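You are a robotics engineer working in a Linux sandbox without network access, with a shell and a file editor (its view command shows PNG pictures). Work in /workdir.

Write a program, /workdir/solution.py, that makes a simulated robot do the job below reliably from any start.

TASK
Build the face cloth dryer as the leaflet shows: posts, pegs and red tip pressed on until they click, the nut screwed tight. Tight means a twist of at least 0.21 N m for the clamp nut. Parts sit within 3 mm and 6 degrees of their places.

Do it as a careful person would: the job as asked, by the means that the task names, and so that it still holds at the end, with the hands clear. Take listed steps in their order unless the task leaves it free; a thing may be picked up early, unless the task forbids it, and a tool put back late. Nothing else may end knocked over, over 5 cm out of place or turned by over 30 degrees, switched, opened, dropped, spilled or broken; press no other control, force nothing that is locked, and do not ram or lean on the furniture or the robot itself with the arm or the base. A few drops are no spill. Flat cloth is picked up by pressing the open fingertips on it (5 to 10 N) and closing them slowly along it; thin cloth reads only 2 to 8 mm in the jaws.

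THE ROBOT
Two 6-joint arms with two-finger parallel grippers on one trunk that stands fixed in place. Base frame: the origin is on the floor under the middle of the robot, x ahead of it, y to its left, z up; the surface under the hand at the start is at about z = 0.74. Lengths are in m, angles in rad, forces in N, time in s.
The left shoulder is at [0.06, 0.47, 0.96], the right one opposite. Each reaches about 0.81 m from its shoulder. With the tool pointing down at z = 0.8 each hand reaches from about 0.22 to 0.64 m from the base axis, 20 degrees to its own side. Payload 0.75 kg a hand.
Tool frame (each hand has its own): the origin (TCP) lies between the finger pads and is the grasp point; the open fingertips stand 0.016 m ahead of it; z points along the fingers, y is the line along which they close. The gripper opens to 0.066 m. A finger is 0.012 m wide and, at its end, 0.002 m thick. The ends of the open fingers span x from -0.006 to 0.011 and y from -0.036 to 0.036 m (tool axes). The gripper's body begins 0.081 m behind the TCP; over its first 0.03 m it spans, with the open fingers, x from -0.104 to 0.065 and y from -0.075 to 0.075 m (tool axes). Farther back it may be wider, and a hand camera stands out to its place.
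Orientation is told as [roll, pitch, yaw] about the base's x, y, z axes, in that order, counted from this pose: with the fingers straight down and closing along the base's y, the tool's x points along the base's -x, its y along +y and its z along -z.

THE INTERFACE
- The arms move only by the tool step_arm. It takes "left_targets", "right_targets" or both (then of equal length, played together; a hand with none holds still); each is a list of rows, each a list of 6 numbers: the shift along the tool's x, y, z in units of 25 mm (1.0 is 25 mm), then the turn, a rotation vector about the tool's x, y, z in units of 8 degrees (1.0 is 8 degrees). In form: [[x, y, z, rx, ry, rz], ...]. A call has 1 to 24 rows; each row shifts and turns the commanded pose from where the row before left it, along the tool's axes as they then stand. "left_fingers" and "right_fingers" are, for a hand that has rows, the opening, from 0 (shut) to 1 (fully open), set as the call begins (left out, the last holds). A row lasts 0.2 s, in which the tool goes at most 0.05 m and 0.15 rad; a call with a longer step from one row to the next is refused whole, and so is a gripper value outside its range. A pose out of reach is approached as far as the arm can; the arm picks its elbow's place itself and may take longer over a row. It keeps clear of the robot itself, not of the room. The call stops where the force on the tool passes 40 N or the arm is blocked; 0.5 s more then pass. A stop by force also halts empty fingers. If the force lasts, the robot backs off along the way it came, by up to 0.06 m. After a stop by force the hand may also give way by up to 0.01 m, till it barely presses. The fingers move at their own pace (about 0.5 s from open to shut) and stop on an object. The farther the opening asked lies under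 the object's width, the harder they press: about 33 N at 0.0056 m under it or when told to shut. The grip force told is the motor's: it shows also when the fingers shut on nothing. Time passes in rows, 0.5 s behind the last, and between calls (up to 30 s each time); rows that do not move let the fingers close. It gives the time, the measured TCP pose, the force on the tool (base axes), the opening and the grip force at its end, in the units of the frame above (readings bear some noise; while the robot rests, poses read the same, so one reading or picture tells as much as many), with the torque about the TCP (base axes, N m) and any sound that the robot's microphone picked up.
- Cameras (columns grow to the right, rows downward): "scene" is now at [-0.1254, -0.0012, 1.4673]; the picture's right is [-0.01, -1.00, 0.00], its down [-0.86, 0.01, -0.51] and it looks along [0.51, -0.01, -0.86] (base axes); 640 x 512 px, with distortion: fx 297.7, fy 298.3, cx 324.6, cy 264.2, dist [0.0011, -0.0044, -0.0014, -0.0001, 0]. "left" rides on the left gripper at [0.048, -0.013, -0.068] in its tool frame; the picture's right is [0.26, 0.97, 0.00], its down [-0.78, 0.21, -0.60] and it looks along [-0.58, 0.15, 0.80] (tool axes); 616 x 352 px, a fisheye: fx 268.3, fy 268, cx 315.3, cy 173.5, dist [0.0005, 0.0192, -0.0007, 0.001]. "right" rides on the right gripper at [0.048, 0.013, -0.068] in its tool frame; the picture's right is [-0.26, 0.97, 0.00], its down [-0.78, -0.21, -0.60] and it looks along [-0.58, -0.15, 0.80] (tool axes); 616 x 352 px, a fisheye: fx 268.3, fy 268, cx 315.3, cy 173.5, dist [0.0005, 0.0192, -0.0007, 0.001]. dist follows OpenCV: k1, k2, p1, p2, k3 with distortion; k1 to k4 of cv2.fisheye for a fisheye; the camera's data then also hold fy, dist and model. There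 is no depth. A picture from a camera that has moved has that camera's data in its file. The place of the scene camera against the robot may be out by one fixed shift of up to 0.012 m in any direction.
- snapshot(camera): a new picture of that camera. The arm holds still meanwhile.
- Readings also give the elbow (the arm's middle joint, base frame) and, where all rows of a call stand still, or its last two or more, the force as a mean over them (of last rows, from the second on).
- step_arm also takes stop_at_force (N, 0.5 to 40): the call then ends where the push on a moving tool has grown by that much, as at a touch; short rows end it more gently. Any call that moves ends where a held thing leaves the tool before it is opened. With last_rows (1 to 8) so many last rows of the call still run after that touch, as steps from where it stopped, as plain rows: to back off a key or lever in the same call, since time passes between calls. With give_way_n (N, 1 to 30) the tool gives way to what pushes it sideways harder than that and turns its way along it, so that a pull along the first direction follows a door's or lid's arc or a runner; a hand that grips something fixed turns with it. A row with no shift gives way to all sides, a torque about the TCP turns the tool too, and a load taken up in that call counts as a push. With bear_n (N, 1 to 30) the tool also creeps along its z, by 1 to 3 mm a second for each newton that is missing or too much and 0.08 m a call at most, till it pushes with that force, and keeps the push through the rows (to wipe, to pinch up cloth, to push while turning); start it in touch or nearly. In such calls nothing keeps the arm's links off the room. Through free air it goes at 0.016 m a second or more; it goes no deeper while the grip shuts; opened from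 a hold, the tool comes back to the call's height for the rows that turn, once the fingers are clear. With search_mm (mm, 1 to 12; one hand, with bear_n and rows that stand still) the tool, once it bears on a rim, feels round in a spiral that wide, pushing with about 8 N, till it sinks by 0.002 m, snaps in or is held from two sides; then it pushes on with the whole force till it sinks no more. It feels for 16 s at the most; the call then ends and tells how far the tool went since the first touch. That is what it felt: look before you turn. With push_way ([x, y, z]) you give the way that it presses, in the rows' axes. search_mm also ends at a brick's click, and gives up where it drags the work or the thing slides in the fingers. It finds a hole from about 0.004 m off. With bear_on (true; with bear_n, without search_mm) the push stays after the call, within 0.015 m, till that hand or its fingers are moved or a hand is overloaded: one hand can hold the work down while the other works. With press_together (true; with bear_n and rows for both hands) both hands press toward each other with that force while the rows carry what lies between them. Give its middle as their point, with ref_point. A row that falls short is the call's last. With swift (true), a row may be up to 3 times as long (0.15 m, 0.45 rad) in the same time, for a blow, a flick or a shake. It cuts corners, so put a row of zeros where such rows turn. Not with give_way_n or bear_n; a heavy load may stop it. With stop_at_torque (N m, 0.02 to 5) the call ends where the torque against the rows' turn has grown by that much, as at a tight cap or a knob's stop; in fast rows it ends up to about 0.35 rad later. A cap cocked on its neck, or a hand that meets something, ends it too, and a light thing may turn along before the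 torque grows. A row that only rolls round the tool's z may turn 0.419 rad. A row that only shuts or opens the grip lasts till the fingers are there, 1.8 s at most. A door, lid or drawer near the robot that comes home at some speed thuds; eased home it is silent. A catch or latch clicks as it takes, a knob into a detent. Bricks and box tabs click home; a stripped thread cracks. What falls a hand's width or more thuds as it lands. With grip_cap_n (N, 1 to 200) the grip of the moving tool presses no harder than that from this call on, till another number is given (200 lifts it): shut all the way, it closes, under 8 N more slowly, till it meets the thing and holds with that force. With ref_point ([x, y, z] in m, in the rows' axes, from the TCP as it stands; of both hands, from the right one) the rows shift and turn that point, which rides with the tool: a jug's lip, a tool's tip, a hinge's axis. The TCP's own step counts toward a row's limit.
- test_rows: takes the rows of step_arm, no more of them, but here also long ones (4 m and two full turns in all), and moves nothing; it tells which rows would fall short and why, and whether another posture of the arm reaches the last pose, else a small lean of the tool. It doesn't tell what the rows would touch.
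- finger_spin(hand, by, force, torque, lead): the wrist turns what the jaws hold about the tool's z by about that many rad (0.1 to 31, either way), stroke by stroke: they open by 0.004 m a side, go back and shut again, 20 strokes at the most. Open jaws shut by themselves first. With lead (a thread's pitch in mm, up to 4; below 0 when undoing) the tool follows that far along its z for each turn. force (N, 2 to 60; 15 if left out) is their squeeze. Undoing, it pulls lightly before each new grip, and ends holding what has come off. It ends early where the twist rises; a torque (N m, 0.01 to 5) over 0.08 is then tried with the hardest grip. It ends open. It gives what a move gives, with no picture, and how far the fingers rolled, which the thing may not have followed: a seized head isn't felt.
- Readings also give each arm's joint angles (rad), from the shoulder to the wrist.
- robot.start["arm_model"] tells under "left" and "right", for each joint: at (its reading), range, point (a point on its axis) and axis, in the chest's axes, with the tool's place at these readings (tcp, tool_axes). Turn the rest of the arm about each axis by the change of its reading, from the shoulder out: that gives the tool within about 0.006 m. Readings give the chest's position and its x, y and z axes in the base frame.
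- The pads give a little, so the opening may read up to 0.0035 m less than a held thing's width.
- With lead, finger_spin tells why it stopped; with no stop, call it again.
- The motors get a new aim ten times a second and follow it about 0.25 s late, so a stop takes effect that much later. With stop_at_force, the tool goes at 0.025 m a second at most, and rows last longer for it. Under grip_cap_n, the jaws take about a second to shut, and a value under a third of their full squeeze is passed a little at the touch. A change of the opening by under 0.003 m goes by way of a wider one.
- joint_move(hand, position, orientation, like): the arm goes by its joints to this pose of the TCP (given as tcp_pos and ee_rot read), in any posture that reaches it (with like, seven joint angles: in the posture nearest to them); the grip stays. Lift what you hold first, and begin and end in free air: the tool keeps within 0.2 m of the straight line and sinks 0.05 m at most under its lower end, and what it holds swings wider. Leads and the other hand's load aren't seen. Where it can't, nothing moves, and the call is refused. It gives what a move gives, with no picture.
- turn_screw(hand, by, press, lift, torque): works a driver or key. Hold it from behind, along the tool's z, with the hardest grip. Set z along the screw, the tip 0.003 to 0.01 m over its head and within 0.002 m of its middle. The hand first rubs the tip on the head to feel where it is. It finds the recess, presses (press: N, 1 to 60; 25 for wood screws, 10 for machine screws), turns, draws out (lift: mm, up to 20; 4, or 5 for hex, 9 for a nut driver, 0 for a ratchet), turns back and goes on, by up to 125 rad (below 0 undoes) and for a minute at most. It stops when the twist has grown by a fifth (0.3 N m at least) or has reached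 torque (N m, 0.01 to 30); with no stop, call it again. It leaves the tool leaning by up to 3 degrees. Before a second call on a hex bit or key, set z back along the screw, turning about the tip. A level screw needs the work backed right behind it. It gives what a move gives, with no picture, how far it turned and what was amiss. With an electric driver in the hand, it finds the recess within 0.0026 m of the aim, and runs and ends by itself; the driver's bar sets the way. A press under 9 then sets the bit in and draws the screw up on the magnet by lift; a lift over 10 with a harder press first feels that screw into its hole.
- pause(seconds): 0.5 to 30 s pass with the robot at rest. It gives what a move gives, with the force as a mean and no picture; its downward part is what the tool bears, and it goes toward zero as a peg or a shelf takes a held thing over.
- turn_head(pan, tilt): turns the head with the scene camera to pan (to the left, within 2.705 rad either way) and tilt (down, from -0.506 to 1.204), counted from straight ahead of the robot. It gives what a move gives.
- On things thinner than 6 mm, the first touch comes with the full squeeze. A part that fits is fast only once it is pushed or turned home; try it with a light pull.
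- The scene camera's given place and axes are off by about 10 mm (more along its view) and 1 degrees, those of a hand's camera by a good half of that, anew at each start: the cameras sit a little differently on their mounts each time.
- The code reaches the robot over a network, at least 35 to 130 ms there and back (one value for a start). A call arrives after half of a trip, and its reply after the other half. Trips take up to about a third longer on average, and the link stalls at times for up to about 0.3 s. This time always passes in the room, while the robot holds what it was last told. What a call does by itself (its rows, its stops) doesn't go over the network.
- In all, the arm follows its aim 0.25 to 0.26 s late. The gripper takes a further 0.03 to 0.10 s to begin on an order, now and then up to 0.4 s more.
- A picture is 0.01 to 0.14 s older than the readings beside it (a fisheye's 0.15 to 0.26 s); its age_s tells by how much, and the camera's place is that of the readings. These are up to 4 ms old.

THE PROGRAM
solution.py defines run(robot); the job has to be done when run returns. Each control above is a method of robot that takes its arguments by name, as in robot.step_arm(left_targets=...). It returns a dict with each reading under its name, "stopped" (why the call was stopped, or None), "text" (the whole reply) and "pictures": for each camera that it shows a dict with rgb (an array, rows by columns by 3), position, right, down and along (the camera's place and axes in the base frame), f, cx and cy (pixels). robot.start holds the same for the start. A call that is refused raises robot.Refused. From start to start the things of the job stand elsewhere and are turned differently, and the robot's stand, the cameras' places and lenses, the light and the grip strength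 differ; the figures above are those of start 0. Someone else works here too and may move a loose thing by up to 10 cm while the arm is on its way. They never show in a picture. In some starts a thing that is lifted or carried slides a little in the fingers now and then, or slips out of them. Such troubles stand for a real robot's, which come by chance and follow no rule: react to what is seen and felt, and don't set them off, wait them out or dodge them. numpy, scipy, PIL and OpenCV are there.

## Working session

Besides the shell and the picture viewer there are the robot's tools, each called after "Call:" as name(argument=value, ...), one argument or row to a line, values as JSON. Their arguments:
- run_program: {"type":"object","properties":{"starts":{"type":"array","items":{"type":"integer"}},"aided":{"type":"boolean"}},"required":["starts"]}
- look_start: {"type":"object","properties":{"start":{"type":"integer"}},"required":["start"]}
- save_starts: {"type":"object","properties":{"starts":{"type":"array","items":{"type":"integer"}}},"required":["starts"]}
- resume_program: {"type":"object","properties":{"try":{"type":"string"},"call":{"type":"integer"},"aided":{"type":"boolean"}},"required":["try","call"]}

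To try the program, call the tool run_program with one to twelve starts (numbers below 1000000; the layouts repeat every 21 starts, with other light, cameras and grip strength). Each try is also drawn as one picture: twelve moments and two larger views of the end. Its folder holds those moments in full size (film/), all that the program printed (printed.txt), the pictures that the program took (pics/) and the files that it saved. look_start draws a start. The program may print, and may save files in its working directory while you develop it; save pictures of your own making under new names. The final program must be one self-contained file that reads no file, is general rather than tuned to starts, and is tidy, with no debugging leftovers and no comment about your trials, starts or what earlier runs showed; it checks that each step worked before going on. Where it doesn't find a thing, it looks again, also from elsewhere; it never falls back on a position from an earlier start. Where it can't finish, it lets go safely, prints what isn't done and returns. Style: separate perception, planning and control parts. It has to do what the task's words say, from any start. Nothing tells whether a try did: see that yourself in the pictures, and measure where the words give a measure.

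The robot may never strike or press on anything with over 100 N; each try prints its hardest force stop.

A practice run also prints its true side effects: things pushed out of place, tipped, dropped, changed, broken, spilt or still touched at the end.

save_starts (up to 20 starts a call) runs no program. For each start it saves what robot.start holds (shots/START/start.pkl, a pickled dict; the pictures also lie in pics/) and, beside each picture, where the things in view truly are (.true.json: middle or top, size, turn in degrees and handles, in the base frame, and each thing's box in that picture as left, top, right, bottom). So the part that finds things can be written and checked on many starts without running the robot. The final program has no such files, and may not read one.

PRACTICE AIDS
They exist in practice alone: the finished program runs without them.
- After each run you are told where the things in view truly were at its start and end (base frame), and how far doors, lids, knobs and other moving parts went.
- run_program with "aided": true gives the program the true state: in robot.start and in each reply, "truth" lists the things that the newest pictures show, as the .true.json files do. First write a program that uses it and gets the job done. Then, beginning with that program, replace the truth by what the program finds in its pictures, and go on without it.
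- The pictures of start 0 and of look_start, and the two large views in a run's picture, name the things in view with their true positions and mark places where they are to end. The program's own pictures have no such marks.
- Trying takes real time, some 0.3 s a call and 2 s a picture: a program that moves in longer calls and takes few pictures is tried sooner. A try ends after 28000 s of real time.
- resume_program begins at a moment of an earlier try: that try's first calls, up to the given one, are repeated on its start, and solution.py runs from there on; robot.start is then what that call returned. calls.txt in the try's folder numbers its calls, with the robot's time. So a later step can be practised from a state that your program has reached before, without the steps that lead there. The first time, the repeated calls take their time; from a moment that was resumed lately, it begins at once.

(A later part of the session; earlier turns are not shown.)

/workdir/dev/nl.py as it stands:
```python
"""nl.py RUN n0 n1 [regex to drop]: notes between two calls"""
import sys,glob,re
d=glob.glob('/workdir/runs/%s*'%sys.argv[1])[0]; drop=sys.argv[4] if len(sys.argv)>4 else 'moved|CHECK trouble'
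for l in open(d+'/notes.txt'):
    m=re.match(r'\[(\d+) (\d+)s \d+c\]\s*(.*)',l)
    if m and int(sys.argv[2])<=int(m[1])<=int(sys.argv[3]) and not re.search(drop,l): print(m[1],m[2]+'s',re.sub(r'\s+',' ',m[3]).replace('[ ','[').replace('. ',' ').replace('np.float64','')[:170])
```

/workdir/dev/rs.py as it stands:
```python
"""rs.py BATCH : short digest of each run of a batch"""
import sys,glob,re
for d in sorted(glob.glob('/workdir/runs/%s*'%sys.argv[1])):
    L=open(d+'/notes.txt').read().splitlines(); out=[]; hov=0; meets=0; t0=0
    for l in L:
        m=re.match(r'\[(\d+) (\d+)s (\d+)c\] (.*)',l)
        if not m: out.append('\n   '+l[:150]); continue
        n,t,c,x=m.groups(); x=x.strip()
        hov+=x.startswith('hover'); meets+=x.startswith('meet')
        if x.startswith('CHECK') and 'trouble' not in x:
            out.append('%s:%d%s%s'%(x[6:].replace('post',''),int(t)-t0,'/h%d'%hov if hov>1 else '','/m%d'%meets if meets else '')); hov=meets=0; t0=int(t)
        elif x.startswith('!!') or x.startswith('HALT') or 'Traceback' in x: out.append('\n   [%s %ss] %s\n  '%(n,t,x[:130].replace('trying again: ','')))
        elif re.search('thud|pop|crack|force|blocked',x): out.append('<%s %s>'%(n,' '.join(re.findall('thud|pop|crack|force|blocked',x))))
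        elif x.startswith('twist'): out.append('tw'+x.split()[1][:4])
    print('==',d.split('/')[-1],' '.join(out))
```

```bash
cd /workdir/dev; python rs.py 034 | grep -v '^ *$' | cut -c1-260
```

```text
== 034_start67 survey:86 foot:224 dish1:58 short1:47 coupler1:48 threaded1:67/h2 hub1:61 arm1:56 arm2:52 
   [470 804s] !! a view is left out: there is no free way for the left arm
   arm3:140/m2 arm4:89/m2 arm5:106/m2 arm6:107/m2 cover1:48 tw0.24 tw0.20 tw0.20 tw0.22 tw0.26 tw0.25 tw0.14 tw0.19 tw0.18 tw0.19 tw0.28 tw0.24 tw0.23 tw0.28 tw0.31 tw0.27 tw0.29 tw0.31 tw0.29 tw0.26 tw0.31 tw0.27 nut1:275 redtip1:56 peg1:48 peg2:50 
   [1010 1682s] !! a view is left out: there is no free way for the right arm
   [1010 1682s] !! a view is left out: there is no free way for the right arm
   [1010 1682s] !! a view is left out: there is no free way for the right arm
   peg3:109/m1 peg4:88/m2 peg5:75/m1 
   [1166 1963s] !! the fingers do not come round the peg
   peg6:123/m3 
   [1205 2024s] !! the dryer is built
== 034_start70 survey:96 foot:216 
   [175 353s] !! the dish slipped out of the left hand
   dish1:130 short1:49 
   [323 586s] !! the coupler has turned in the fingers
   coupler1:133/h4 threaded1:45 hub1:54 arm1:56 arm2:58 arm3:50 arm4:91/m2 arm5:95/m2 arm6:94/m2 cover1:64 tw0.36 tw0.30 tw0.32 nut1:278 redtip1:51 peg1:48 peg2:57 peg3:82/m1 peg4:97/m2 peg5:96/m2 peg6:162/m2 
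   [1282 2116s] !! the dryer is built
== 034_start71 survey:94 foot:377 dish1:65 short1:52 
   [386 660s] !! the coupler has missed its joint
   [447 751s] !! the coupler has missed its joint
   coupler1:200/h6 threaded1:46 hub1:109/h3 arm1:52 arm2:54 arm3:58 arm4:97/m2 arm5:96/m2 
   [795 1309s] !! the arm is not where it was seen
   arm6:144/m2 cover1:47 tw0.26 tw0.24 tw0.24 tw0.27 tw0.32 tw0.24 tw0.30 tw0.29 tw0.23 tw0.31 tw0.29 tw0.27 tw0.28 tw0.29 tw0.23 tw0.25 tw0.25 tw0.22 tw0.23 tw0.18 tw0.24 tw0.14 tw0.27 tw0.29 tw0.26 tw0.34 tw0.29 tw0.33 nut1:299 redtip1:53 peg1:45 peg2:59 peg
   [1314 2106s] !! the hands cannot meet to pass the peg
   peg4:148/m5 peg5:86/m2 
   [1455 2324s] !! the hands cannot meet to pass the peg
   [1482 2362s] !! the hands cannot meet to pass the peg
   peg6:154/m6 
   [1526 2433s] !! the dryer is built
== 034_start73 survey:91 foot:400 
   [535 1013s] !! the dish could not be brought into a good grip
   [808 1504s] !! the dish could not be brought into a good grip
   [1075 1988s] !! the dish could not be brought into a good grip
   [1348 2481s] !! the dish could not be brought into a good grip
   [1637 2981s] !! the dish could not be brought into a good grip
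   [1915 3474s] !! the dish could not be brought into a good grip
   [1916 3474s] HALT time
== 034_start75 survey:98 
   [151 302s] !! the fingers missed the cover
   [158 323s] !! the cover is not where it was seen
   foot:513 dish1:84 short1:54 coupler1:51 threaded1:47 <494 force> hub1:153/h5 arm1:60 arm2:60 arm3:82/m1 arm4:110/m2 arm5:104/m2 arm6:100/m2 cover1:50 tw0.23 tw0.26 tw0.30 tw0.29 tw0.29 tw0.22 tw0.33 tw0.25 tw0.23 tw0.32 tw0.25 tw0.31 tw0.31 tw0.24 tw0.39 nu
   [1420 2346s] !! the hands cannot meet to pass the peg
   [1459 2401s] !! the peg cannot be joined as it lies in the fingers
   peg6:207/m7 
   [1511 2482s] !! the dryer is built
== 034_start76 survey:85 foot:194 dish1:56 short1:47 coupler1:45 threaded1:39 hub1:55 arm1:50 arm2:56 
   [364 664s] !! the arm is not where it was seen
   arm3:180/m1 
   [447 817s] !! the arm is not where it was seen
   arm4:120/m1 
   [542 1003s] !! there is no free way for the left arm
   arm5:136/m2 
   [634 1153s] !! the arm has turned in the fingers
   [658 1186s] !! the fingers do not come round the arm
   [699 1251s] !! the arm cannot be joined as it lies in the fingers
   arm6:269/m9 cover1:58 
   [1091 2019s] !! the nut could not be brought into a good grip
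   [1419 2769s] !! the nut could not be brought into a good grip
   [1734 3476s] !! the nut could not be brought into a good grip
   [1735 3476s] HALT time
== 034_start77 survey:91 foot:138 dish1:57 short1:99/h3 coupler1:50 threaded1:54/h2 
   [299 504s] !! the hub slipped out of the left hand
   hub1:112 arm1:83/m1 arm2:82/m2 arm3:72/m1 arm4:74/m1 arm5:68/m1 
   [606 992s] !! the arm slipped out of the right hand
   arm6:122/m1 cover1:61 tw0.18 tw0.15 tw0.11 tw0.21 tw0.25 tw0.25 tw0.27 tw0.26 tw0.31 tw0.30 tw0.24 tw0.31 tw0.28 tw0.28 tw0.28 tw0.30 tw0.34 nut1:291 redtip1:38 peg1:60 peg2:76/m1 peg3:72/m1 peg4:104/m1 peg5:96/m2 
   [1177 1909s] !! the peg is not where it was seen
   peg6:156/m3 
   [1268 2072s] !! the dryer is built
== 034_start78 survey:80 foot:278 dish1:61 short1:51 coupler1:49 threaded1:49 hub1:59 
   [384 635s] !! the arm is not where it was seen
   [408 688s] !! the arm is not where it was seen
   arm1:157 arm2:61 
   [508 865s] !! the arm slipped out of the right hand
   arm3:172/h2/m2 arm4:102/m2 arm5:88/m2 arm6:91/m2 cover1:58 tw0.20 tw0.12 tw0.20 tw0.27 tw0.28 tw0.27 tw0.29 tw0.31 tw0.30 tw0.25 tw0.29 tw0.29 tw0.32 tw0.30 tw0.28 tw0.28 tw0.38 nut1:277 redtip1:59 
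   [1045 1704s] !! the peg is not where it was seen
   peg1:96 peg2:43 peg3:49 peg4:90/m2 peg5:105/m3 peg6:95/m2 
   [1340 2181s] !! the dryer is built
== 034_start80 survey:83 foot:128 dish1:54 short1:81/h3 coupler1:41 threaded1:35 hub1:50 arm1:52 arm2:62/m1 arm3:45 arm4:70/m1 arm5:88/m2 arm6:71/m1 cover1:54 tw0.17 tw0.16 tw0.26 tw0.26 tw0.26 tw0.32 tw0.28 tw0.35 nut1:274 redtip1:83 peg1:53 peg2:65/m1 peg3:6
   [1115 1700s] !! the dryer is built
== 034_start81 survey:84 foot:84 dish1:49 short1:43 coupler1:45 threaded1:45 hub1:51 
   [258 409s] !! the arm is not where it was seen
   arm1:93 arm2:58 arm3:78/m1 arm4:95/m2 arm5:103/m2 arm6:87/m2 cover1:59 
   [759 1200s] !! the nut has slipped in the right hand
   [776 1219s] !! the nut has slipped in the right hand
   [793 1238s] !! the nut slipped out of the right hand
   <807 force> <821 force> <823 force> 
   [824 1272s] !! the right hand is blocked
   nut1:301 redtip1:56 peg1:41 peg2:162 
   [1044 1605s] !! a view is left out: there is no free way for the right arm
   [1044 1605s] !! a view is left out: there is no free way for the right arm
   [1044 1605s] !! a view is left out: there is no free way for the right arm
   peg3:118/m1 peg4:60/m1 peg5:108/m3 
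   [1210 1872s] !! the hands cannot meet to pass the peg
   peg6:124/m4 
   [1265 1957s] !! not done: the nut is not surely home, the peg is not surely home
```

```bash
cd /workdir/dev; python nl.py 034_start73 60 560 | cut -c1-170 | head -150
```

```text
63 144s look arm 0.92 [0 -0.4 0.7 -0.6 1.7 0.4]
63 144s drag arm [0.728 -0.223 0.746] [-0.027 0.048 0 ] [0.367 1.118 0.855 0.057 0.474 -0.279] False
67 149s dragged [0 0 0 0 0 0.]
68 151s dragged [-9.7 18.2 -0 -0 -0 0.4]
69 152s dragged [-19.7 36.7 0.1 -0.1 0 0.7]
74 164s dryer [-0.2 0.8 -0 0 0 -1.6] 0.8997817686094285 ((0.8983521768596999), 356)
74 164s board board 0.0019473598110246737 ((0.8388800909618578), 486) ((0.8242990531890653), 486)
74 164s board rack 0.0012640918884175845 ((0.8200927660219244), 1449) ((0.7979154049082436), 1449)
74 164s search ['arm'] [0.574 -0.339] [0.836 -0.059]
96 203s look arm 0.89 [-0.2 -0.4 1.6 -0.4 1.5 0.1]
96 203s drag arm [0.71 -0.176 0.745] [-0.053 -0.014 0 ] [0.437 1.132 0.846 -0.003 0.436 -0.097] False
100 208s dragged [0 0 0 0 0 0.]
101 210s dragged [-16.6 -5.5 -0 0.2 0.1 -0.5]
102 211s dragged [-34.4 -10.4 0.1 -0 0 -0.4]
106 218s dryer [-0.3 0.7 -0 0 0 -1.6] 0.8879755916597867 ((0.8951087998509978), 356)
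106 218s board board 0.0019532282653876853 ((0.8331970439938856), 486) ((0.8268993835824507), 486)
106 218s board rack 0.001270921184172713 ((0.8146355851991011), 1449) ((0.796331356878773), 1449)
106 218s search ['arm'] [0.544 -0.323] [0.824 -0.043]
125 253s tidy arm [0.658 -0.191 0.745] lane
127 260s look arm 0.90 [0.6 -0.2 0.2 0 0.8 0.7]
130 264s grip arm right miss [0.2 -0.4 0.1] width 5.1/6.6
138 276s tidy arm [0.567 -0.196 0.745] lane
143 291s look arm 0.79 [0.7 -0.8 1.1 -1.7 1.4 0.4]
146 295s grip arm right miss [0.2 0.6 0 ] width 8.7/9.9
154 309s tidy arm [0.438 -0.174 0.745] lane
158 317s look arm 0.78 [0.2 0.5 -0.7 0.6 0.3 0.1]
161 321s grip arm right miss [0.4 0.3 0.3] width 8.8/9.9
169 332s tidy nut [0.458 0.167 0.754] later inf
169 332s ferry 0.35 + 0.01
171 342s look nut 0.69 [-0.7 0.9 0.3 -1.5 -0.3 1.6]
177 348s grip nut left miss [0.3 0.9 0.1] width 30.9/31.0
185 361s tidy nut [0.405 -0.092 0.747] lane
188 372s look nut 0.80 [-0 1 -0.1 -1 1.3 -1.7]
192 376s grip nut right miss [-1.2 -0.1 -0.4] width 30.2/31.0
200 388s tidy red tip [0.488 0.224 0.755] later inf
200 388s ferry 0.47 + 0.00
202 398s look red tip 0.89 [-0.7 -1 1.1 2.3 0.6 -0 ]
208 404s grip red tip left miss [0.6 1.4 -0.1] width 16.8/17.0
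216 417s tidy red tip [0.389 -0.133 0.749] lane
220 429s look red tip 0.98 [-0.4 -0.5 2.3 4 -0.6 -0.6]
223 433s grip red tip right miss [-0.8 0.6 0.4] width 16.6/17.0
231 445s tidy peg [0.611 -0.259 0.754] later inf
234 450s look peg 0.79 [-0.2 0.5 -0.3 -1.6 0.4 -0.2]
237 454s grip peg right miss [0.1 1.6 0.3] width 9.8/11.0
249 478s look foot 0.83 [0.5 -0.1 -0.8 -0.1 -0.5 -0 ]
253 483s grip foot right miss [0.7 0.8 1 ] width 29.9/29.2
254 487s tug 5.0 [-0.004 -0.001 -0 ]
255 488s tug 5.0 [-0.002 0 -0 ]
259 491s foot 0.82 [0.452 -0.173 0.74 ]
259 491s site [0.452 -0.173 0.74 ] from [0.452 -0.173 0.74 ] [0.753, 0.491]
259 491s tidy dish [0.666 0.355 0.755] later inf
259 491s ferry inf + 0.20
259 491s ferry inf + 0.30
259 491s ferry inf + 0.39
259 491s tidy coupler [0.4 0.206 0.767] later 1.2
259 491s CHECK foot
259 491s pick dish inf None [[inf, 0.01]]
259 491s ferry inf + 0.45
259 491s ferry inf + 0.54
259 491s ferry inf + 0.66
261 508s look dish 0.77 [0 -0 -0.1 -0 0.2 0.1]
261 508s drag dish [0.666 0.355 0.754] [-0.087 0.023 0 ] [-0.019 0.954 1.094 -0.696 0.854 0.297] False
266 514s dragged [-4.1 1.4 -6.6 0.3 0.7 0.1]
270 524s dryer [0.1 -0.6 -0 0 0 -2.5] 0.8507324859182391 ((0.861136179738576), 352)
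270 524s board board 0.0019464149477756987 ((0.8305866652403442), 486) ((0.8266782001004815), 486)
270 524s board rack 0.0015517626810495067 ((0.8258228290173799), 1449) ((0.7876698741538114), 1449)
270 524s search ['dish'] [0.482 0.227] [0.762 0.507]
286 552s pick dish inf None [[inf, 0.01]]
286 552s ferry inf + 0.45
286 552s ferry inf + 0.54
286 552s ferry inf + 0.66
288 560s look dish 0.82 [-0.1 0.4 0.6 0.3 0.2 0.1]
288 560s drag dish [0.664 0.355 0.754] [-0.087 0.023 0 ] [-0.079 0.949 1.044 -0.425 0.872 0.218] False
293 566s dragged [-2.4 1.1 -5.2 0.1 0.4 0.1]
296 571s dryer [0 -0.6 -0 0 0 -1.9] 0.8528640550334494 ((0.8517333369709934), 352)
296 571s board board 0.0019562142390852078 ((0.8298899899508438), 486) ((0.8232701532826765), 486)
296 571s board rack 0.0015018696567359324 ((0.8255942098081253), 1449) ((0.8036670235781745), 1449)
296 571s search ['dish'] [0.481 0.227] [0.761 0.507]
310 601s pick dish inf None [[inf, 0.01]]
310 601s ferry inf + 0.45
310 601s ferry inf + 0.54
310 601s ferry inf + 0.66
312 610s look dish 0.96 [-0.1 0.9 0.2 0.3 0.2 -0 ]
312 610s drag dish [0.664 0.356 0.754] [-0.087 0.023 0 ] [-0.014 0.91 1.216 -0.803 0.747 -1.238] False
316 615s dragged [0 0 0 0 0 0.]
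317 616s dragged [-24.5 5 -1.4 -0 0.4 -0.3]
318 618s dragged [-47 10.5 -1.2 -0 0.5 -0.4]
319 620s dragged [-68.7 16.5 -0.9 0.2 0.3 -0.2]
324 628s dryer [0.1 -0.6 -0 0 0 -2.3] 0.8531641037219173 ((0.8529897948199289), 352)
324 628s board board 0.0019334837439689556 ((0.8902862997561063), 486) ((0.8809967786756203), 486)
324 628s board rack 0.0015225468038484458 ((0.8291752374807422), 1449) ((0.7984969088624313), 1449)
324 628s search ['dish'] [0.481 0.227] [0.761 0.507]
337 654s pick dish inf None [[inf, 0.01]]
337 654s ferry inf + 0.45
337 654s ferry inf + 0.54
337 654s ferry inf + 0.66
340 663s look dish 0.93 [0.1 0.6 0.6 -0.1 0.1 -0 ]
340 663s drag dish [0.576 0.379 0.754] [-0.045 0.078 0 ] [-0.165 0.822 1.235 -0.037 1.091 -1.222] False
345 668s dragged [0 0 0 0 0 0.]
346 670s dragged [-15.3 24 -6.4 0.1 0.9 0.4]
349 675s dryer [0.1 -0.6 -0 0 0 -2.2] 0.8528816266106558 ((0.84901994207696), 352)
349 675s board board 0.001943809165874999 ((0.8948766159198303), 486) ((0.8908568951529447), 486)
349 675s board rack 0.0014974911748517616 ((0.8232792971929636), 1449) ((0.7995791640548413), 1449)
349 675s search ['dish'] [0.413 0.278] [0.693 0.552]
365 702s pick dish inf None [[inf, 0.01]]
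365 702s ferry inf + 0.45
365 702s ferry inf + 0.54
365 702s ferry inf + 0.66
368 711s look dish 0.88 [-1 1 0.4 0 0.1 -0.1]
368 711s drag dish [0.569 0.396 0.753] [-0.064 0.064 0 ] [-0.132 0.792 1.288 -0.034 1.071 -1.412] False
372 716s dragged [0 0 0 0 0 0.]
373 717s dragged [-22 19.6 -6.4 0.2 1.2 0.2]
376 722s dryer [0.1 -0.6 -0 0 0 -2.6] 0.8530122343564923 ((0.8564066877984124), 352)
376 722s board board 0.001944427923764147 ((0.8971380745635074), 486) ((0.8989779251927996), 486)
376 722s board rack 0.0015103249489433201 ((0.8244289205780074), 1449) ((0.7988961103224704), 1449)
376 722s search ['dish'] [0.397 0.288] [0.677 0.552]
395 757s pick dish inf None [[inf, 0.01]]
395 757s ferry inf + 0.45
395 757s ferry inf + 0.54
395 757s ferry inf + 0.66
397 765s look dish 0.91 [-0.1 -0 0.5 -0.2 0.3 -0.6]
397 765s drag dish [0.56 0.41 0.752] [-0.048 0.027 0 ] [-0.052 0.673 1.546 -0.221 0.791 -1.649] False
402 770s dragged [0 0 0 0 0 0.]
403 772s dragged [-21 10.6 -5 -0.1 0.9 -0.2]
406 777s dryer [0.1 -0.6 -0 0 0 -1.6] 0.8527227539748955 ((0.8498448940483324), 352)
406 777s board board 0.0019441560178764528 ((0.8976882369792333), 486) ((0.8938327206029497), 486)
406 777s board rack 0.001559519219855754 ((0.8272404881012633), 1449) ((0.8022137559755432), 1449)
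406 777s search ['dish'] [0.396 0.283] [0.676 0.552]
422 807s pick dish inf None [[inf, 0.01]]
422 807s ferry inf + 0.45
422 807s ferry inf + 0.54
422 807s ferry inf + 0.66
424 815s look dish 0.87 [0.8 -0.1 0.4 0 0.3 -0.2]
424 815s drag dish [0.55 0.419 0.752] [-0.039 0.039 0 ] [-0.038 0.652 1.586 -0.227 0.779 -0.158] False
427 819s dragged [0 0 0 0 0 0.]
428 821s dragged [-18.3 14.9 -4.8 0.1 1.1 0.1]
432 826s dryer [0.1 -0.6 -0 0 0 -2.6] 0.8491116902412148 ((0.8444030446287752), 352)
432 826s board board 0.0019530352787445748 ((0.9030471385661227), 486) ((0.896611450789293), 486)
432 826s board rack 0.0015514786698066496 ((0.8280356990650434), 1449) ((0.8024962976086611), 1449)
432 826s search ['dish'] [0.39 0.298] [0.67 0.552]
450 857s pick dish inf None [[inf, 0.01]]
450 857s ferry inf + 0.45
450 857s ferry inf + 0.54
450 857s ferry inf + 0.66
453 865s look dish 0.90 [0.3 0.4 0.8 0.1 0.4 0.6]
453 865s drag dish [0.538 0.43 0.751] [-0.027 0.048 0 ] [-0.092 0.684 1.513 -0.004 0.93 -0.36 ] False
457 870s dragged [0 0 0 0 0 0.]
458 872s dragged [-14.5 18.4 -5.2 0.1 1 0.2]
461 876s dryer [0 -0.6 -0 0 0 -2.2] 0.860461670914647 ((0.8451299123440041), 352)
461 876s board board 0.0019569453675455373 ((0.9120616515378809), 486) ((0.9090961543258271), 486)
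```

```bash
cd /workdir/dev; python nl.py 034_start76 760 960 | cut -c1-170 | head -70; head -3 /workdir/runs/034_start76/notes.txt; grep -n 'site\|tidy' /workdir/runs/034_start76/notes.txt
```

```text
761 1347s grip cover left miss [-0.2 -1.4 -0.3] width 36.3/36.4
770 1367s fits [0.73 0.72] [0.74 0.71]
770 1367s joint [0.73 0.72] [-0.4 1.8 -2.6 -0.1 0.2 -0 ] astray [0.4 2.5 63.4 -0.3 -0.5 -0 ]
773 1369s fits [0.67 0.48] [0.67 0.64]
773 1369s joint [0.67 0.64] [1.5 -0.5 2.2 0.3 -0.4 -0.2] astray [2.7 1.6 45.2 0.7 -0.1 0.1]
778 1372s fits [0.66 0.64] [0.65 0.64]
778 1372s joint [0.66 0.64] [-0.3 -0 -0.5 -0.1 0.1 -0.5] astray [-0.3 -1.2 40.6 -0.6 0.4 0.5]
782 1376s hover [-0 -0.3 33.1 -0.4 -0.3 0.3] [0 0.]
783 1377s touch [0.9 0.8 29.1 -0.1 -0.7 0.2]
784 1380s push 4 [1.4 -0.6 18.7 0.2 -1.2 0 ]
785 1382s push 4 [2.1 -0.7 1.2 0.2 -1.4 0 ]
786 1386s push 8 [2 -0.6 -0.5 0.3 -0.4 0.2]
789 1386s fits [0.67 0.64] [0.68 0.64] [0.66 0.73]
789 1386s joint [0.66 0.73] [-0.5 0.2 0.3 -0.1 0.1 -0.5] astray [1.3 0 -0.5 0.2 0 0.3]
793 1390s fits [0.62 0.57] [0.67 0.75]
793 1390s joint [0.67 0.75] [1.3 -0.5 0.4 -0.1 -0.3 -0.8] astray [1.4 0.1 0.1 0.1 0.1 1.7]
793 1390s RESULT cover clicks 0 [1.4 0.1 0.1 0.1 0.1 1.7]
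793 1390s CHECK cover1
793 1390s pick nut inf None [[inf, inf]]
796 1398s look nut 0.80 [0.6 -0.8 -0.9 1.4 0.2 -0.6]
796 1398s drag nut [0.288 0.369 0.747] [0.023 -0.087 0 ] [-0.4 0.199 2.51 -0.029 0.434 0.169] False
800 1403s dragged [0 0 0 0 0 0.]
801 1405s dragged [4.8 -21.3 -0.1 0.1 0.3 0.1]
802 1407s dragged [9.5 -42.6 0.1 0 0.5 0.1]
803 1408s dragged [15.3 -65.5 -0.6 0 0.1 -0.1]
808 1418s dryer [-0 0.7 0 -0 0 1.5] 0.737692549614242 ((0.8060203319804167), 2412)
808 1418s board board 0.0019978958525079804 ((0.9665442920942889), 486) ((0.9108069394289265), 486)
808 1418s board rack 0.0008223857262411594 ((0.846920429392761), 1449) ((0.8415626641640594), 1449)
808 1418s search ['nut'] [0.253 0.186] [0.44 0.466]
822 1452s pick nut inf None [[inf, inf]]
824 1458s look nut 0.83 [0.3 0.4 0.3 1.4 1.5 1.1]
824 1458s drag nut [0.288 0.369 0.746] [0.023 -0.087 0 ] [-0.418 0.202 2.518 0.008 0.408 0.044] False
829 1464s dragged [0 0 0 0 0 0.]
830 1466s dragged [3.6 -21.6 0.7 0.2 -0.1 -0 ]
831 1467s dragged [10.1 -44.9 0.5 -0.2 -0.1 -0 ]
832 1469s dragged [16.4 -66.1 0.8 -0.3 -0 0 ]
836 1475s dryer [-0 0.6 0 -0 0 1.5] 0.7304780949959634 ((0.8039253274893953), 2412)
836 1475s board board 0.002111197142683874 ((0.9686937697355928), 486) ((0.91132289627294), 486)
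836 1475s board rack 0.0008268307784976558 ((0.845607795740805), 1449) ((0.833053924230704), 1449)
836 1475s search ['nut'] [0.253 0.186] [0.44 0.466]
848 1501s pick nut inf None [[inf, inf]]
850 1507s look nut 0.75 [0.7 0.2 0.1 1.5 0.7 2.4]
850 1507s drag nut [0.288 0.369 0.746] [0.023 -0.087 0 ] [-0.417 0.201 2.52 0.002 0.405 -0.027] False
854 1511s dragged [0 0 0 0 0 0.]
855 1513s dragged [4.6 -22.4 0.1 0.1 0.2 0.1]
856 1515s dragged [10.3 -44.1 -0.9 0 0.3 0.2]
857 1517s dragged [15.8 -65.6 -0 -0.1 0.4 0.1]
861 1523s dryer [-0 0.6 0 -0 0 1.5] 0.7324219202055688 ((0.8054470821580271), 2412)
861 1523s board board 0.0020689630771255074 ((0.9685944005562745), 486) ((0.9100332223548049), 486)
861 1523s board rack 0.0008257621749824251 ((0.8434373497931448), 1449) ((0.8400027688221728), 1449)
861 1523s search ['nut'] [0.253 0.185] [0.44 0.465]
880 1570s pick nut inf None [[inf, inf]]
882 1577s look nut 0.79 [0.5 -0.5 0.4 0.8 0.1 -1 ]
882 1577s drag nut [0.295 0.345 0.747] [0.023 -0.087 0 ] [-0.484 0.219 2.481 -0.005 0.401 0.119] False
886 1581s dragged [0 0 0 0 0 0.]
887 1583s dragged [4.4 -21 -0.3 0.1 0.2 0.2]
888 1585s dragged [10.9 -43.8 -0.5 0 0.3 0.2]
889 1587s dragged [15.9 -65.3 -1 0.2 0 -0.1]
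893 1593s dryer [-0.1 0.6 0 -0 0 1.5] 0.7317584818756215 ((0.8048851140996733), 2412)
893 1593s board board 0.002047625095776273 ((0.9686588363758675), 486) ((0.913216049971092), 486)
893 1593s board rack 0.0008263453408189347 ((0.8416189151254768), 1449) ((0.8353554291093676), 1449)
893 1593s search ['nut'] [0.253 0.162] [0.447 0.442]
910 1636s pick nut inf None [[inf, inf]]
912 1642s look nut 0.76 [1 -0.9 0.3 -0.6 -0.1 4.1]
912 1642s drag nut [0.295 0.344 0.746] [0.023 -0.087 0 ] [-0.491 0.241 2.442 0.001 0.466 0.07 ] False
916 1647s dragged [0 0 0 0 0 0.]
917 1648s dragged [4.4 -23.1 -0.4 0.1 0.2 0.1]
918 1650s dragged [10.2 -43.2 -0.4 -0 0.2 0.3]
919 1652s dragged [16.2 -65.7 0.4 -0.3 0.1 0.2]
923 1658s dryer [-0 0.6 0 -0 0 1.5] 0.7313668419331829 ((0.8073366520543067), 2412)
[50 85s 53c] CHECK survey
[50 85s 53c] site [0.354 0.081 0.74 ] from [ 0.5   -0.019  0.74 ] [0.487, 0.625]
[54 121s 55c]   look hub 0.89 [ 1.5 -0.8  1.3 -0.2  0.3  0.2]
2:[50 85s 53c] site [0.354 0.081 0.74 ] from [ 0.5   -0.019  0.74 ] [0.487, 0.625]
13:[82 177s 60c]  tidy arm [0.367 0.046 0.746] lane
15:[84 185s 61c]  tidy arm [0.366 0.046 0.752] lane
24:[84 185s 74c]  tidy arm [ 0.368 -0.103  0.745] lane
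27:[100 224s 79c] site [0.354 0.081 0.74 ] from [ 0.5   -0.019  0.74 ] [0.487, 0.625]
28:[100 224s 81c]  tidy arm [0.366 0.046 0.752] lane
37:[100 224s 96c] site [0.354 0.081 0.74 ] from [ 0.5   -0.019  0.74 ] [0.487, 0.625]
38:[100 224s 97c]  tidy arm [0.366 0.046 0.752] lane
47:[100 224s 114c] site [0.354 0.081 0.74 ] from [ 0.5   -0.019  0.74 ] [0.487, 0.625]
48:[100 224s 116c]  tidy arm [0.366 0.046 0.752] lane
57:[100 224s 133c] site [0.354 0.081 0.74 ] from [ 0.5   -0.019  0.74 ] [0.487, 0.625]
58:[100 224s 135c]  tidy arm [0.366 0.046 0.752] lane
67:[100 224s 150c] site [0.354 0.081 0.74 ] from [ 0.5   -0.019  0.74 ] [0.487, 0.625]
68:[100 224s 152c]  tidy arm [0.366 0.046 0.752] lane
77:[100 224s 168c] site [0.354 0.081 0.74 ] from [ 0.5   -0.019  0.74 ] [0.487, 0.625]
78:[100 224s 170c]  tidy arm [0.366 0.046 0.752] lane
87:[100 224s 187c] site [ 0.5   -0.019  0.74 ] from [ 0.5   -0.019  0.74 ] [0.658, 0.63]
88:[100 224s 189c]  tidy arm [ 0.628 -0.082  0.745] later 1.9
91:[118 279s 193c]  tidy nut [0.288 0.37  0.747] later inf
```

```bash
cd /workdir/src; sed -n 268,455p k_task.py
```

```text
            if now > 3.2 and min(hand.reach(part.middle) for hand in world.hands) > 0.66 and self.drag(part, now - 0.5):
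                continue
            if not blocking and (then < 1 or then < now + 0.7):
                return
            note(" tidy", part.name, part.middle, "lane" if blocking else "later %.1f" % then)
            receiver = min(world.hands, key=lambda hand: onward[hand].min() + 10 * hand.reach(part.middle))
            spots = list(islice(planner.handy_spots(part, receiver, dryer["foot"][0].middle, lane), 8))
            good = [poses for poses in spots if not kind.stands or later(poses) < (2 if blocking else min(2, then - 0.6))]
            best = (np.inf,)
            for poses in good or spots * bool(blocking):
                best = min(best, (*planner.best_move(part, poses), poses), key=lambda option: option[0])
                if best[0] < 1:
                    break
            if np.isfinite(best[0]):
                hand = self.pick(part, *best[1:3])
                if hand:
                    with world.imagining(dryer, part.name):
                        choice = planner.placings(hand, part, best[3], joining=False, held=True)
                    self.put_down(hand, choice.poses[:1] if np.isfinite(choice.costs[0]) else best[3])
                continue
            own = {receiver: anyhow[receiver], receiver.other: anyhow[receiver] + np.inf}
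            direct = planner.best_pick([part], own)[0] + planner.REGRASP
            if (blocking or then > 2.5) and self.ferry(part, own, direct, () if good else lane):
                continue
            if not (blocking and now > 2 and self.drag(part, now - 0.5)):
                return

    def place_foot(self):
        """Slide the foot to where both hands can work on it, once the way is clear."""
        world, foot = self.world, self.world.foot
        slides = 0
        for attempt in range(8):
            site = self.planner.foot_site(0.3 + 0.2 * slides) if attempt < 7 else foot.pose[:3, 3]
            note("site", site, "from", foot.pose[:3, 3], [round(float(h.reach(site)), 3) for h in world.hands])
            way = (site - foot.pose[:3, 3]) * [1, 1, 0]
            lane = [foot.moved(shift(*way * share) @ foot.pose) for share in np.linspace(0.1, 1, 10)]
            there = np.linalg.norm(way) < 5 * MM
            if there or not attempt or any(in_lane(part, lane) for part in world.loose()):
                for part in world.loose():
                    self.tidy(part, world.finished(site), lane)
            if there:
                return
            if not any(in_lane(part, lane) for part in world.loose()):
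                self.slide_foot(way)
                slides += 1

    def slide_foot(self, way):
        foot, best = self.world.foot, (np.inf,)
        for hand in self.world.hands:
            choices = self.planner.pickings(hand, foot)
            costs, postures = choices.costs + foot.kind.flaws, choices.postures
            for share in np.linspace(0.1, 1, 10):
                ends = shift(*way * share) @ choices.poses @ foot.kind.grips
                postures, before = hand.nearest(ends, postures), postures
                costs += np.where(np.abs(postures - before).max(1) < 0.4, 0.15 * hand.strain(postures), np.inf)
            costs += np.where(gripper_room(ends, WIDE_OPEN, self.world.obstacles(foot)) > 5 * MM, 0, np.inf)
            best = min(best, (costs.min(), choices, costs.argmin()), key=lambda option: option[0])
        if not np.isfinite(best[0]):
            raise Trouble("no hand can slide the foot")
        if not self.take(foot, *best[1:]):
            return
        hand = best[1].hand
        servo, goal, level = self.servos[hand], shift(*way) @ hand.tool, foot.pose
        try:
            servo.line(goal)
            force, before = 5.0, np.inf
            for _ in range(25):
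                left = (goal - hand.tool)[:3, 3] * [1, 1, 0]
                force, before = force + 1.5 * (left @ unit(way) > before - 1.5 * MM), left @ unit(way)
                tug = np.outer([force, force / 3], unit(left + 8 * MM * unit(way)))
                note("  tug %.1f" % force, left)
                if before < 3 * MM or force > 24 or servo.press(foot.middle, tug, unit(tug), goal):
                    break
            servo.relax()
        finally:
            self.let_go(hand, 8 * MM)
            foot.pose = shift(*(foot.pose[:2, 3] - level[:2, 3])) @ level
        share, = self.scout.measure([self.link.picture(hand)], {foot: spread([5, 5, 0.5], [0.2, 0.2, 12])})
        note("  foot %.2f" % share, foot.pose[:3, 3])
        if share < self.scout.FAINT:
            foot.lose()
            raise Trouble("the foot is not where it was slid to")

    # ---- joining

    def add(self, name, places):
        """Join one more part of this name at one of the places."""
        hand = self.fetch(self.world.parts[name], places)
        (Screwing if name == "nut" else Joining)(self, hand, places).run()

    # ---- the whole job

    def next_step(self):
        """Do the next thing that the leaflet asks for; False if there is none."""
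        world = self.world
        if not world.surveyed:
            self.scout.survey()
            world.surveyed = True
        elif not world.foot_placed:
            self.place_foot()
            world.foot_placed = True
        elif world.open_steps():
            self.add(*world.open_steps()[0])
        else:
            return False
        return True

    def recover(self):
        """Put down what is not wanted or keeps failing in its present grip, and look for what is missing."""
        world = self.world
        if world.surveyed and world.open_steps():
            wanted = world.open_steps()[0][0] if world.foot_placed else "foot"
            for hand in world.hands:
                if hand.load:
                    hand.load.setbacks += 1
                    if hand.load.name != wanted or hand.load.colour and (hand.load.dangles or hand.load.setbacks % 4 == 0):
                        self.put_down(hand, [])
            self.scout.search_missing(wanted)
            if world.foot.pose is None:
                raise Trouble("the foot is not to be found")

    def finish(self):
        """Leave the hands empty and clear, and tell what is not done."""
        world = self.world
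        for hand in sorted(world.hands, key=lambda hand: not hand.load):
            try:
                if hand.load:
                    self.put_down(hand, [])
                self.mover.rest(hand)
            except Exception as trouble:
                print(f"the {hand.name} arm stays where it is:", trouble)
        undone = [f"{name} ({len(places)} to go)" for name, places in world.open_steps()]
        undone += [part.fault for part in world.built() if part.fault]
        print("not done: " + ", ".join(undone) if undone else "the dryer is built")

    def build(self):
        troubles = 0
        while troubles < self.PATIENCE:
            try:
                if troubles:
                    self.recover()
                if not self.next_step():
                    break
                troubles = 0
            except Exception as trouble:
                print("trying again:", trouble)
                note(traceback.format_exc()) if not isinstance(trouble, Trouble) else None
                troubles += 1
        self.finish()


def fmt(twist):
    return np.round(twist / ([MM] * 3 + [DEG] * 3), 1)


class Joining:
    """Puts the part that a hand holds on its seat, while the other hand watches."""

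    PECKS = np.array([[0, 0], [0, 0], [0, 0], [1, 0], [-1, 0], [0, 1], [0, -1]]) * 1.6 * MM

    def __init__(self, builder, hand, places):
        self.builder, self.hand, self.part, self.servo = builder, hand, hand.load, builder.servos[hand]
        self.kind, self.world, self.link = self.part.kind, builder.world, builder.link
        self.choice = builder.planner.placings(hand, self.part, [parent.pose @ seat for parent, seat in places], joining=True, held=True)
        if not np.isfinite(self.choice.costs[0]):
            raise Trouble(f"the {self.part.name} cannot be joined in this grip")
        self.parent = places[self.choice.which[0]][0]
        self.seat = inv(self.parent.pose) @ self.choice.poses[0]
        self.watched, self.clicks, self.aside = False, self.link.clicks, np.zeros(2)
        self.postures = self.sweep()

    @property
    def home(self):
        return self.parent.pose @ self.seat

    def tool_at(self, height):
        return self.home @ shift(*self.aside, height) @ self.hand.grip

    def astray(self):
        """The twist from the seat to the part, in the seat's axes."""
        return offset(inv(self.home) @ self.part.pose, np.eye(4))

    @property
    def fast(self):
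        return self.link.clicks > self.clicks

    @property
    def inside(self):
```

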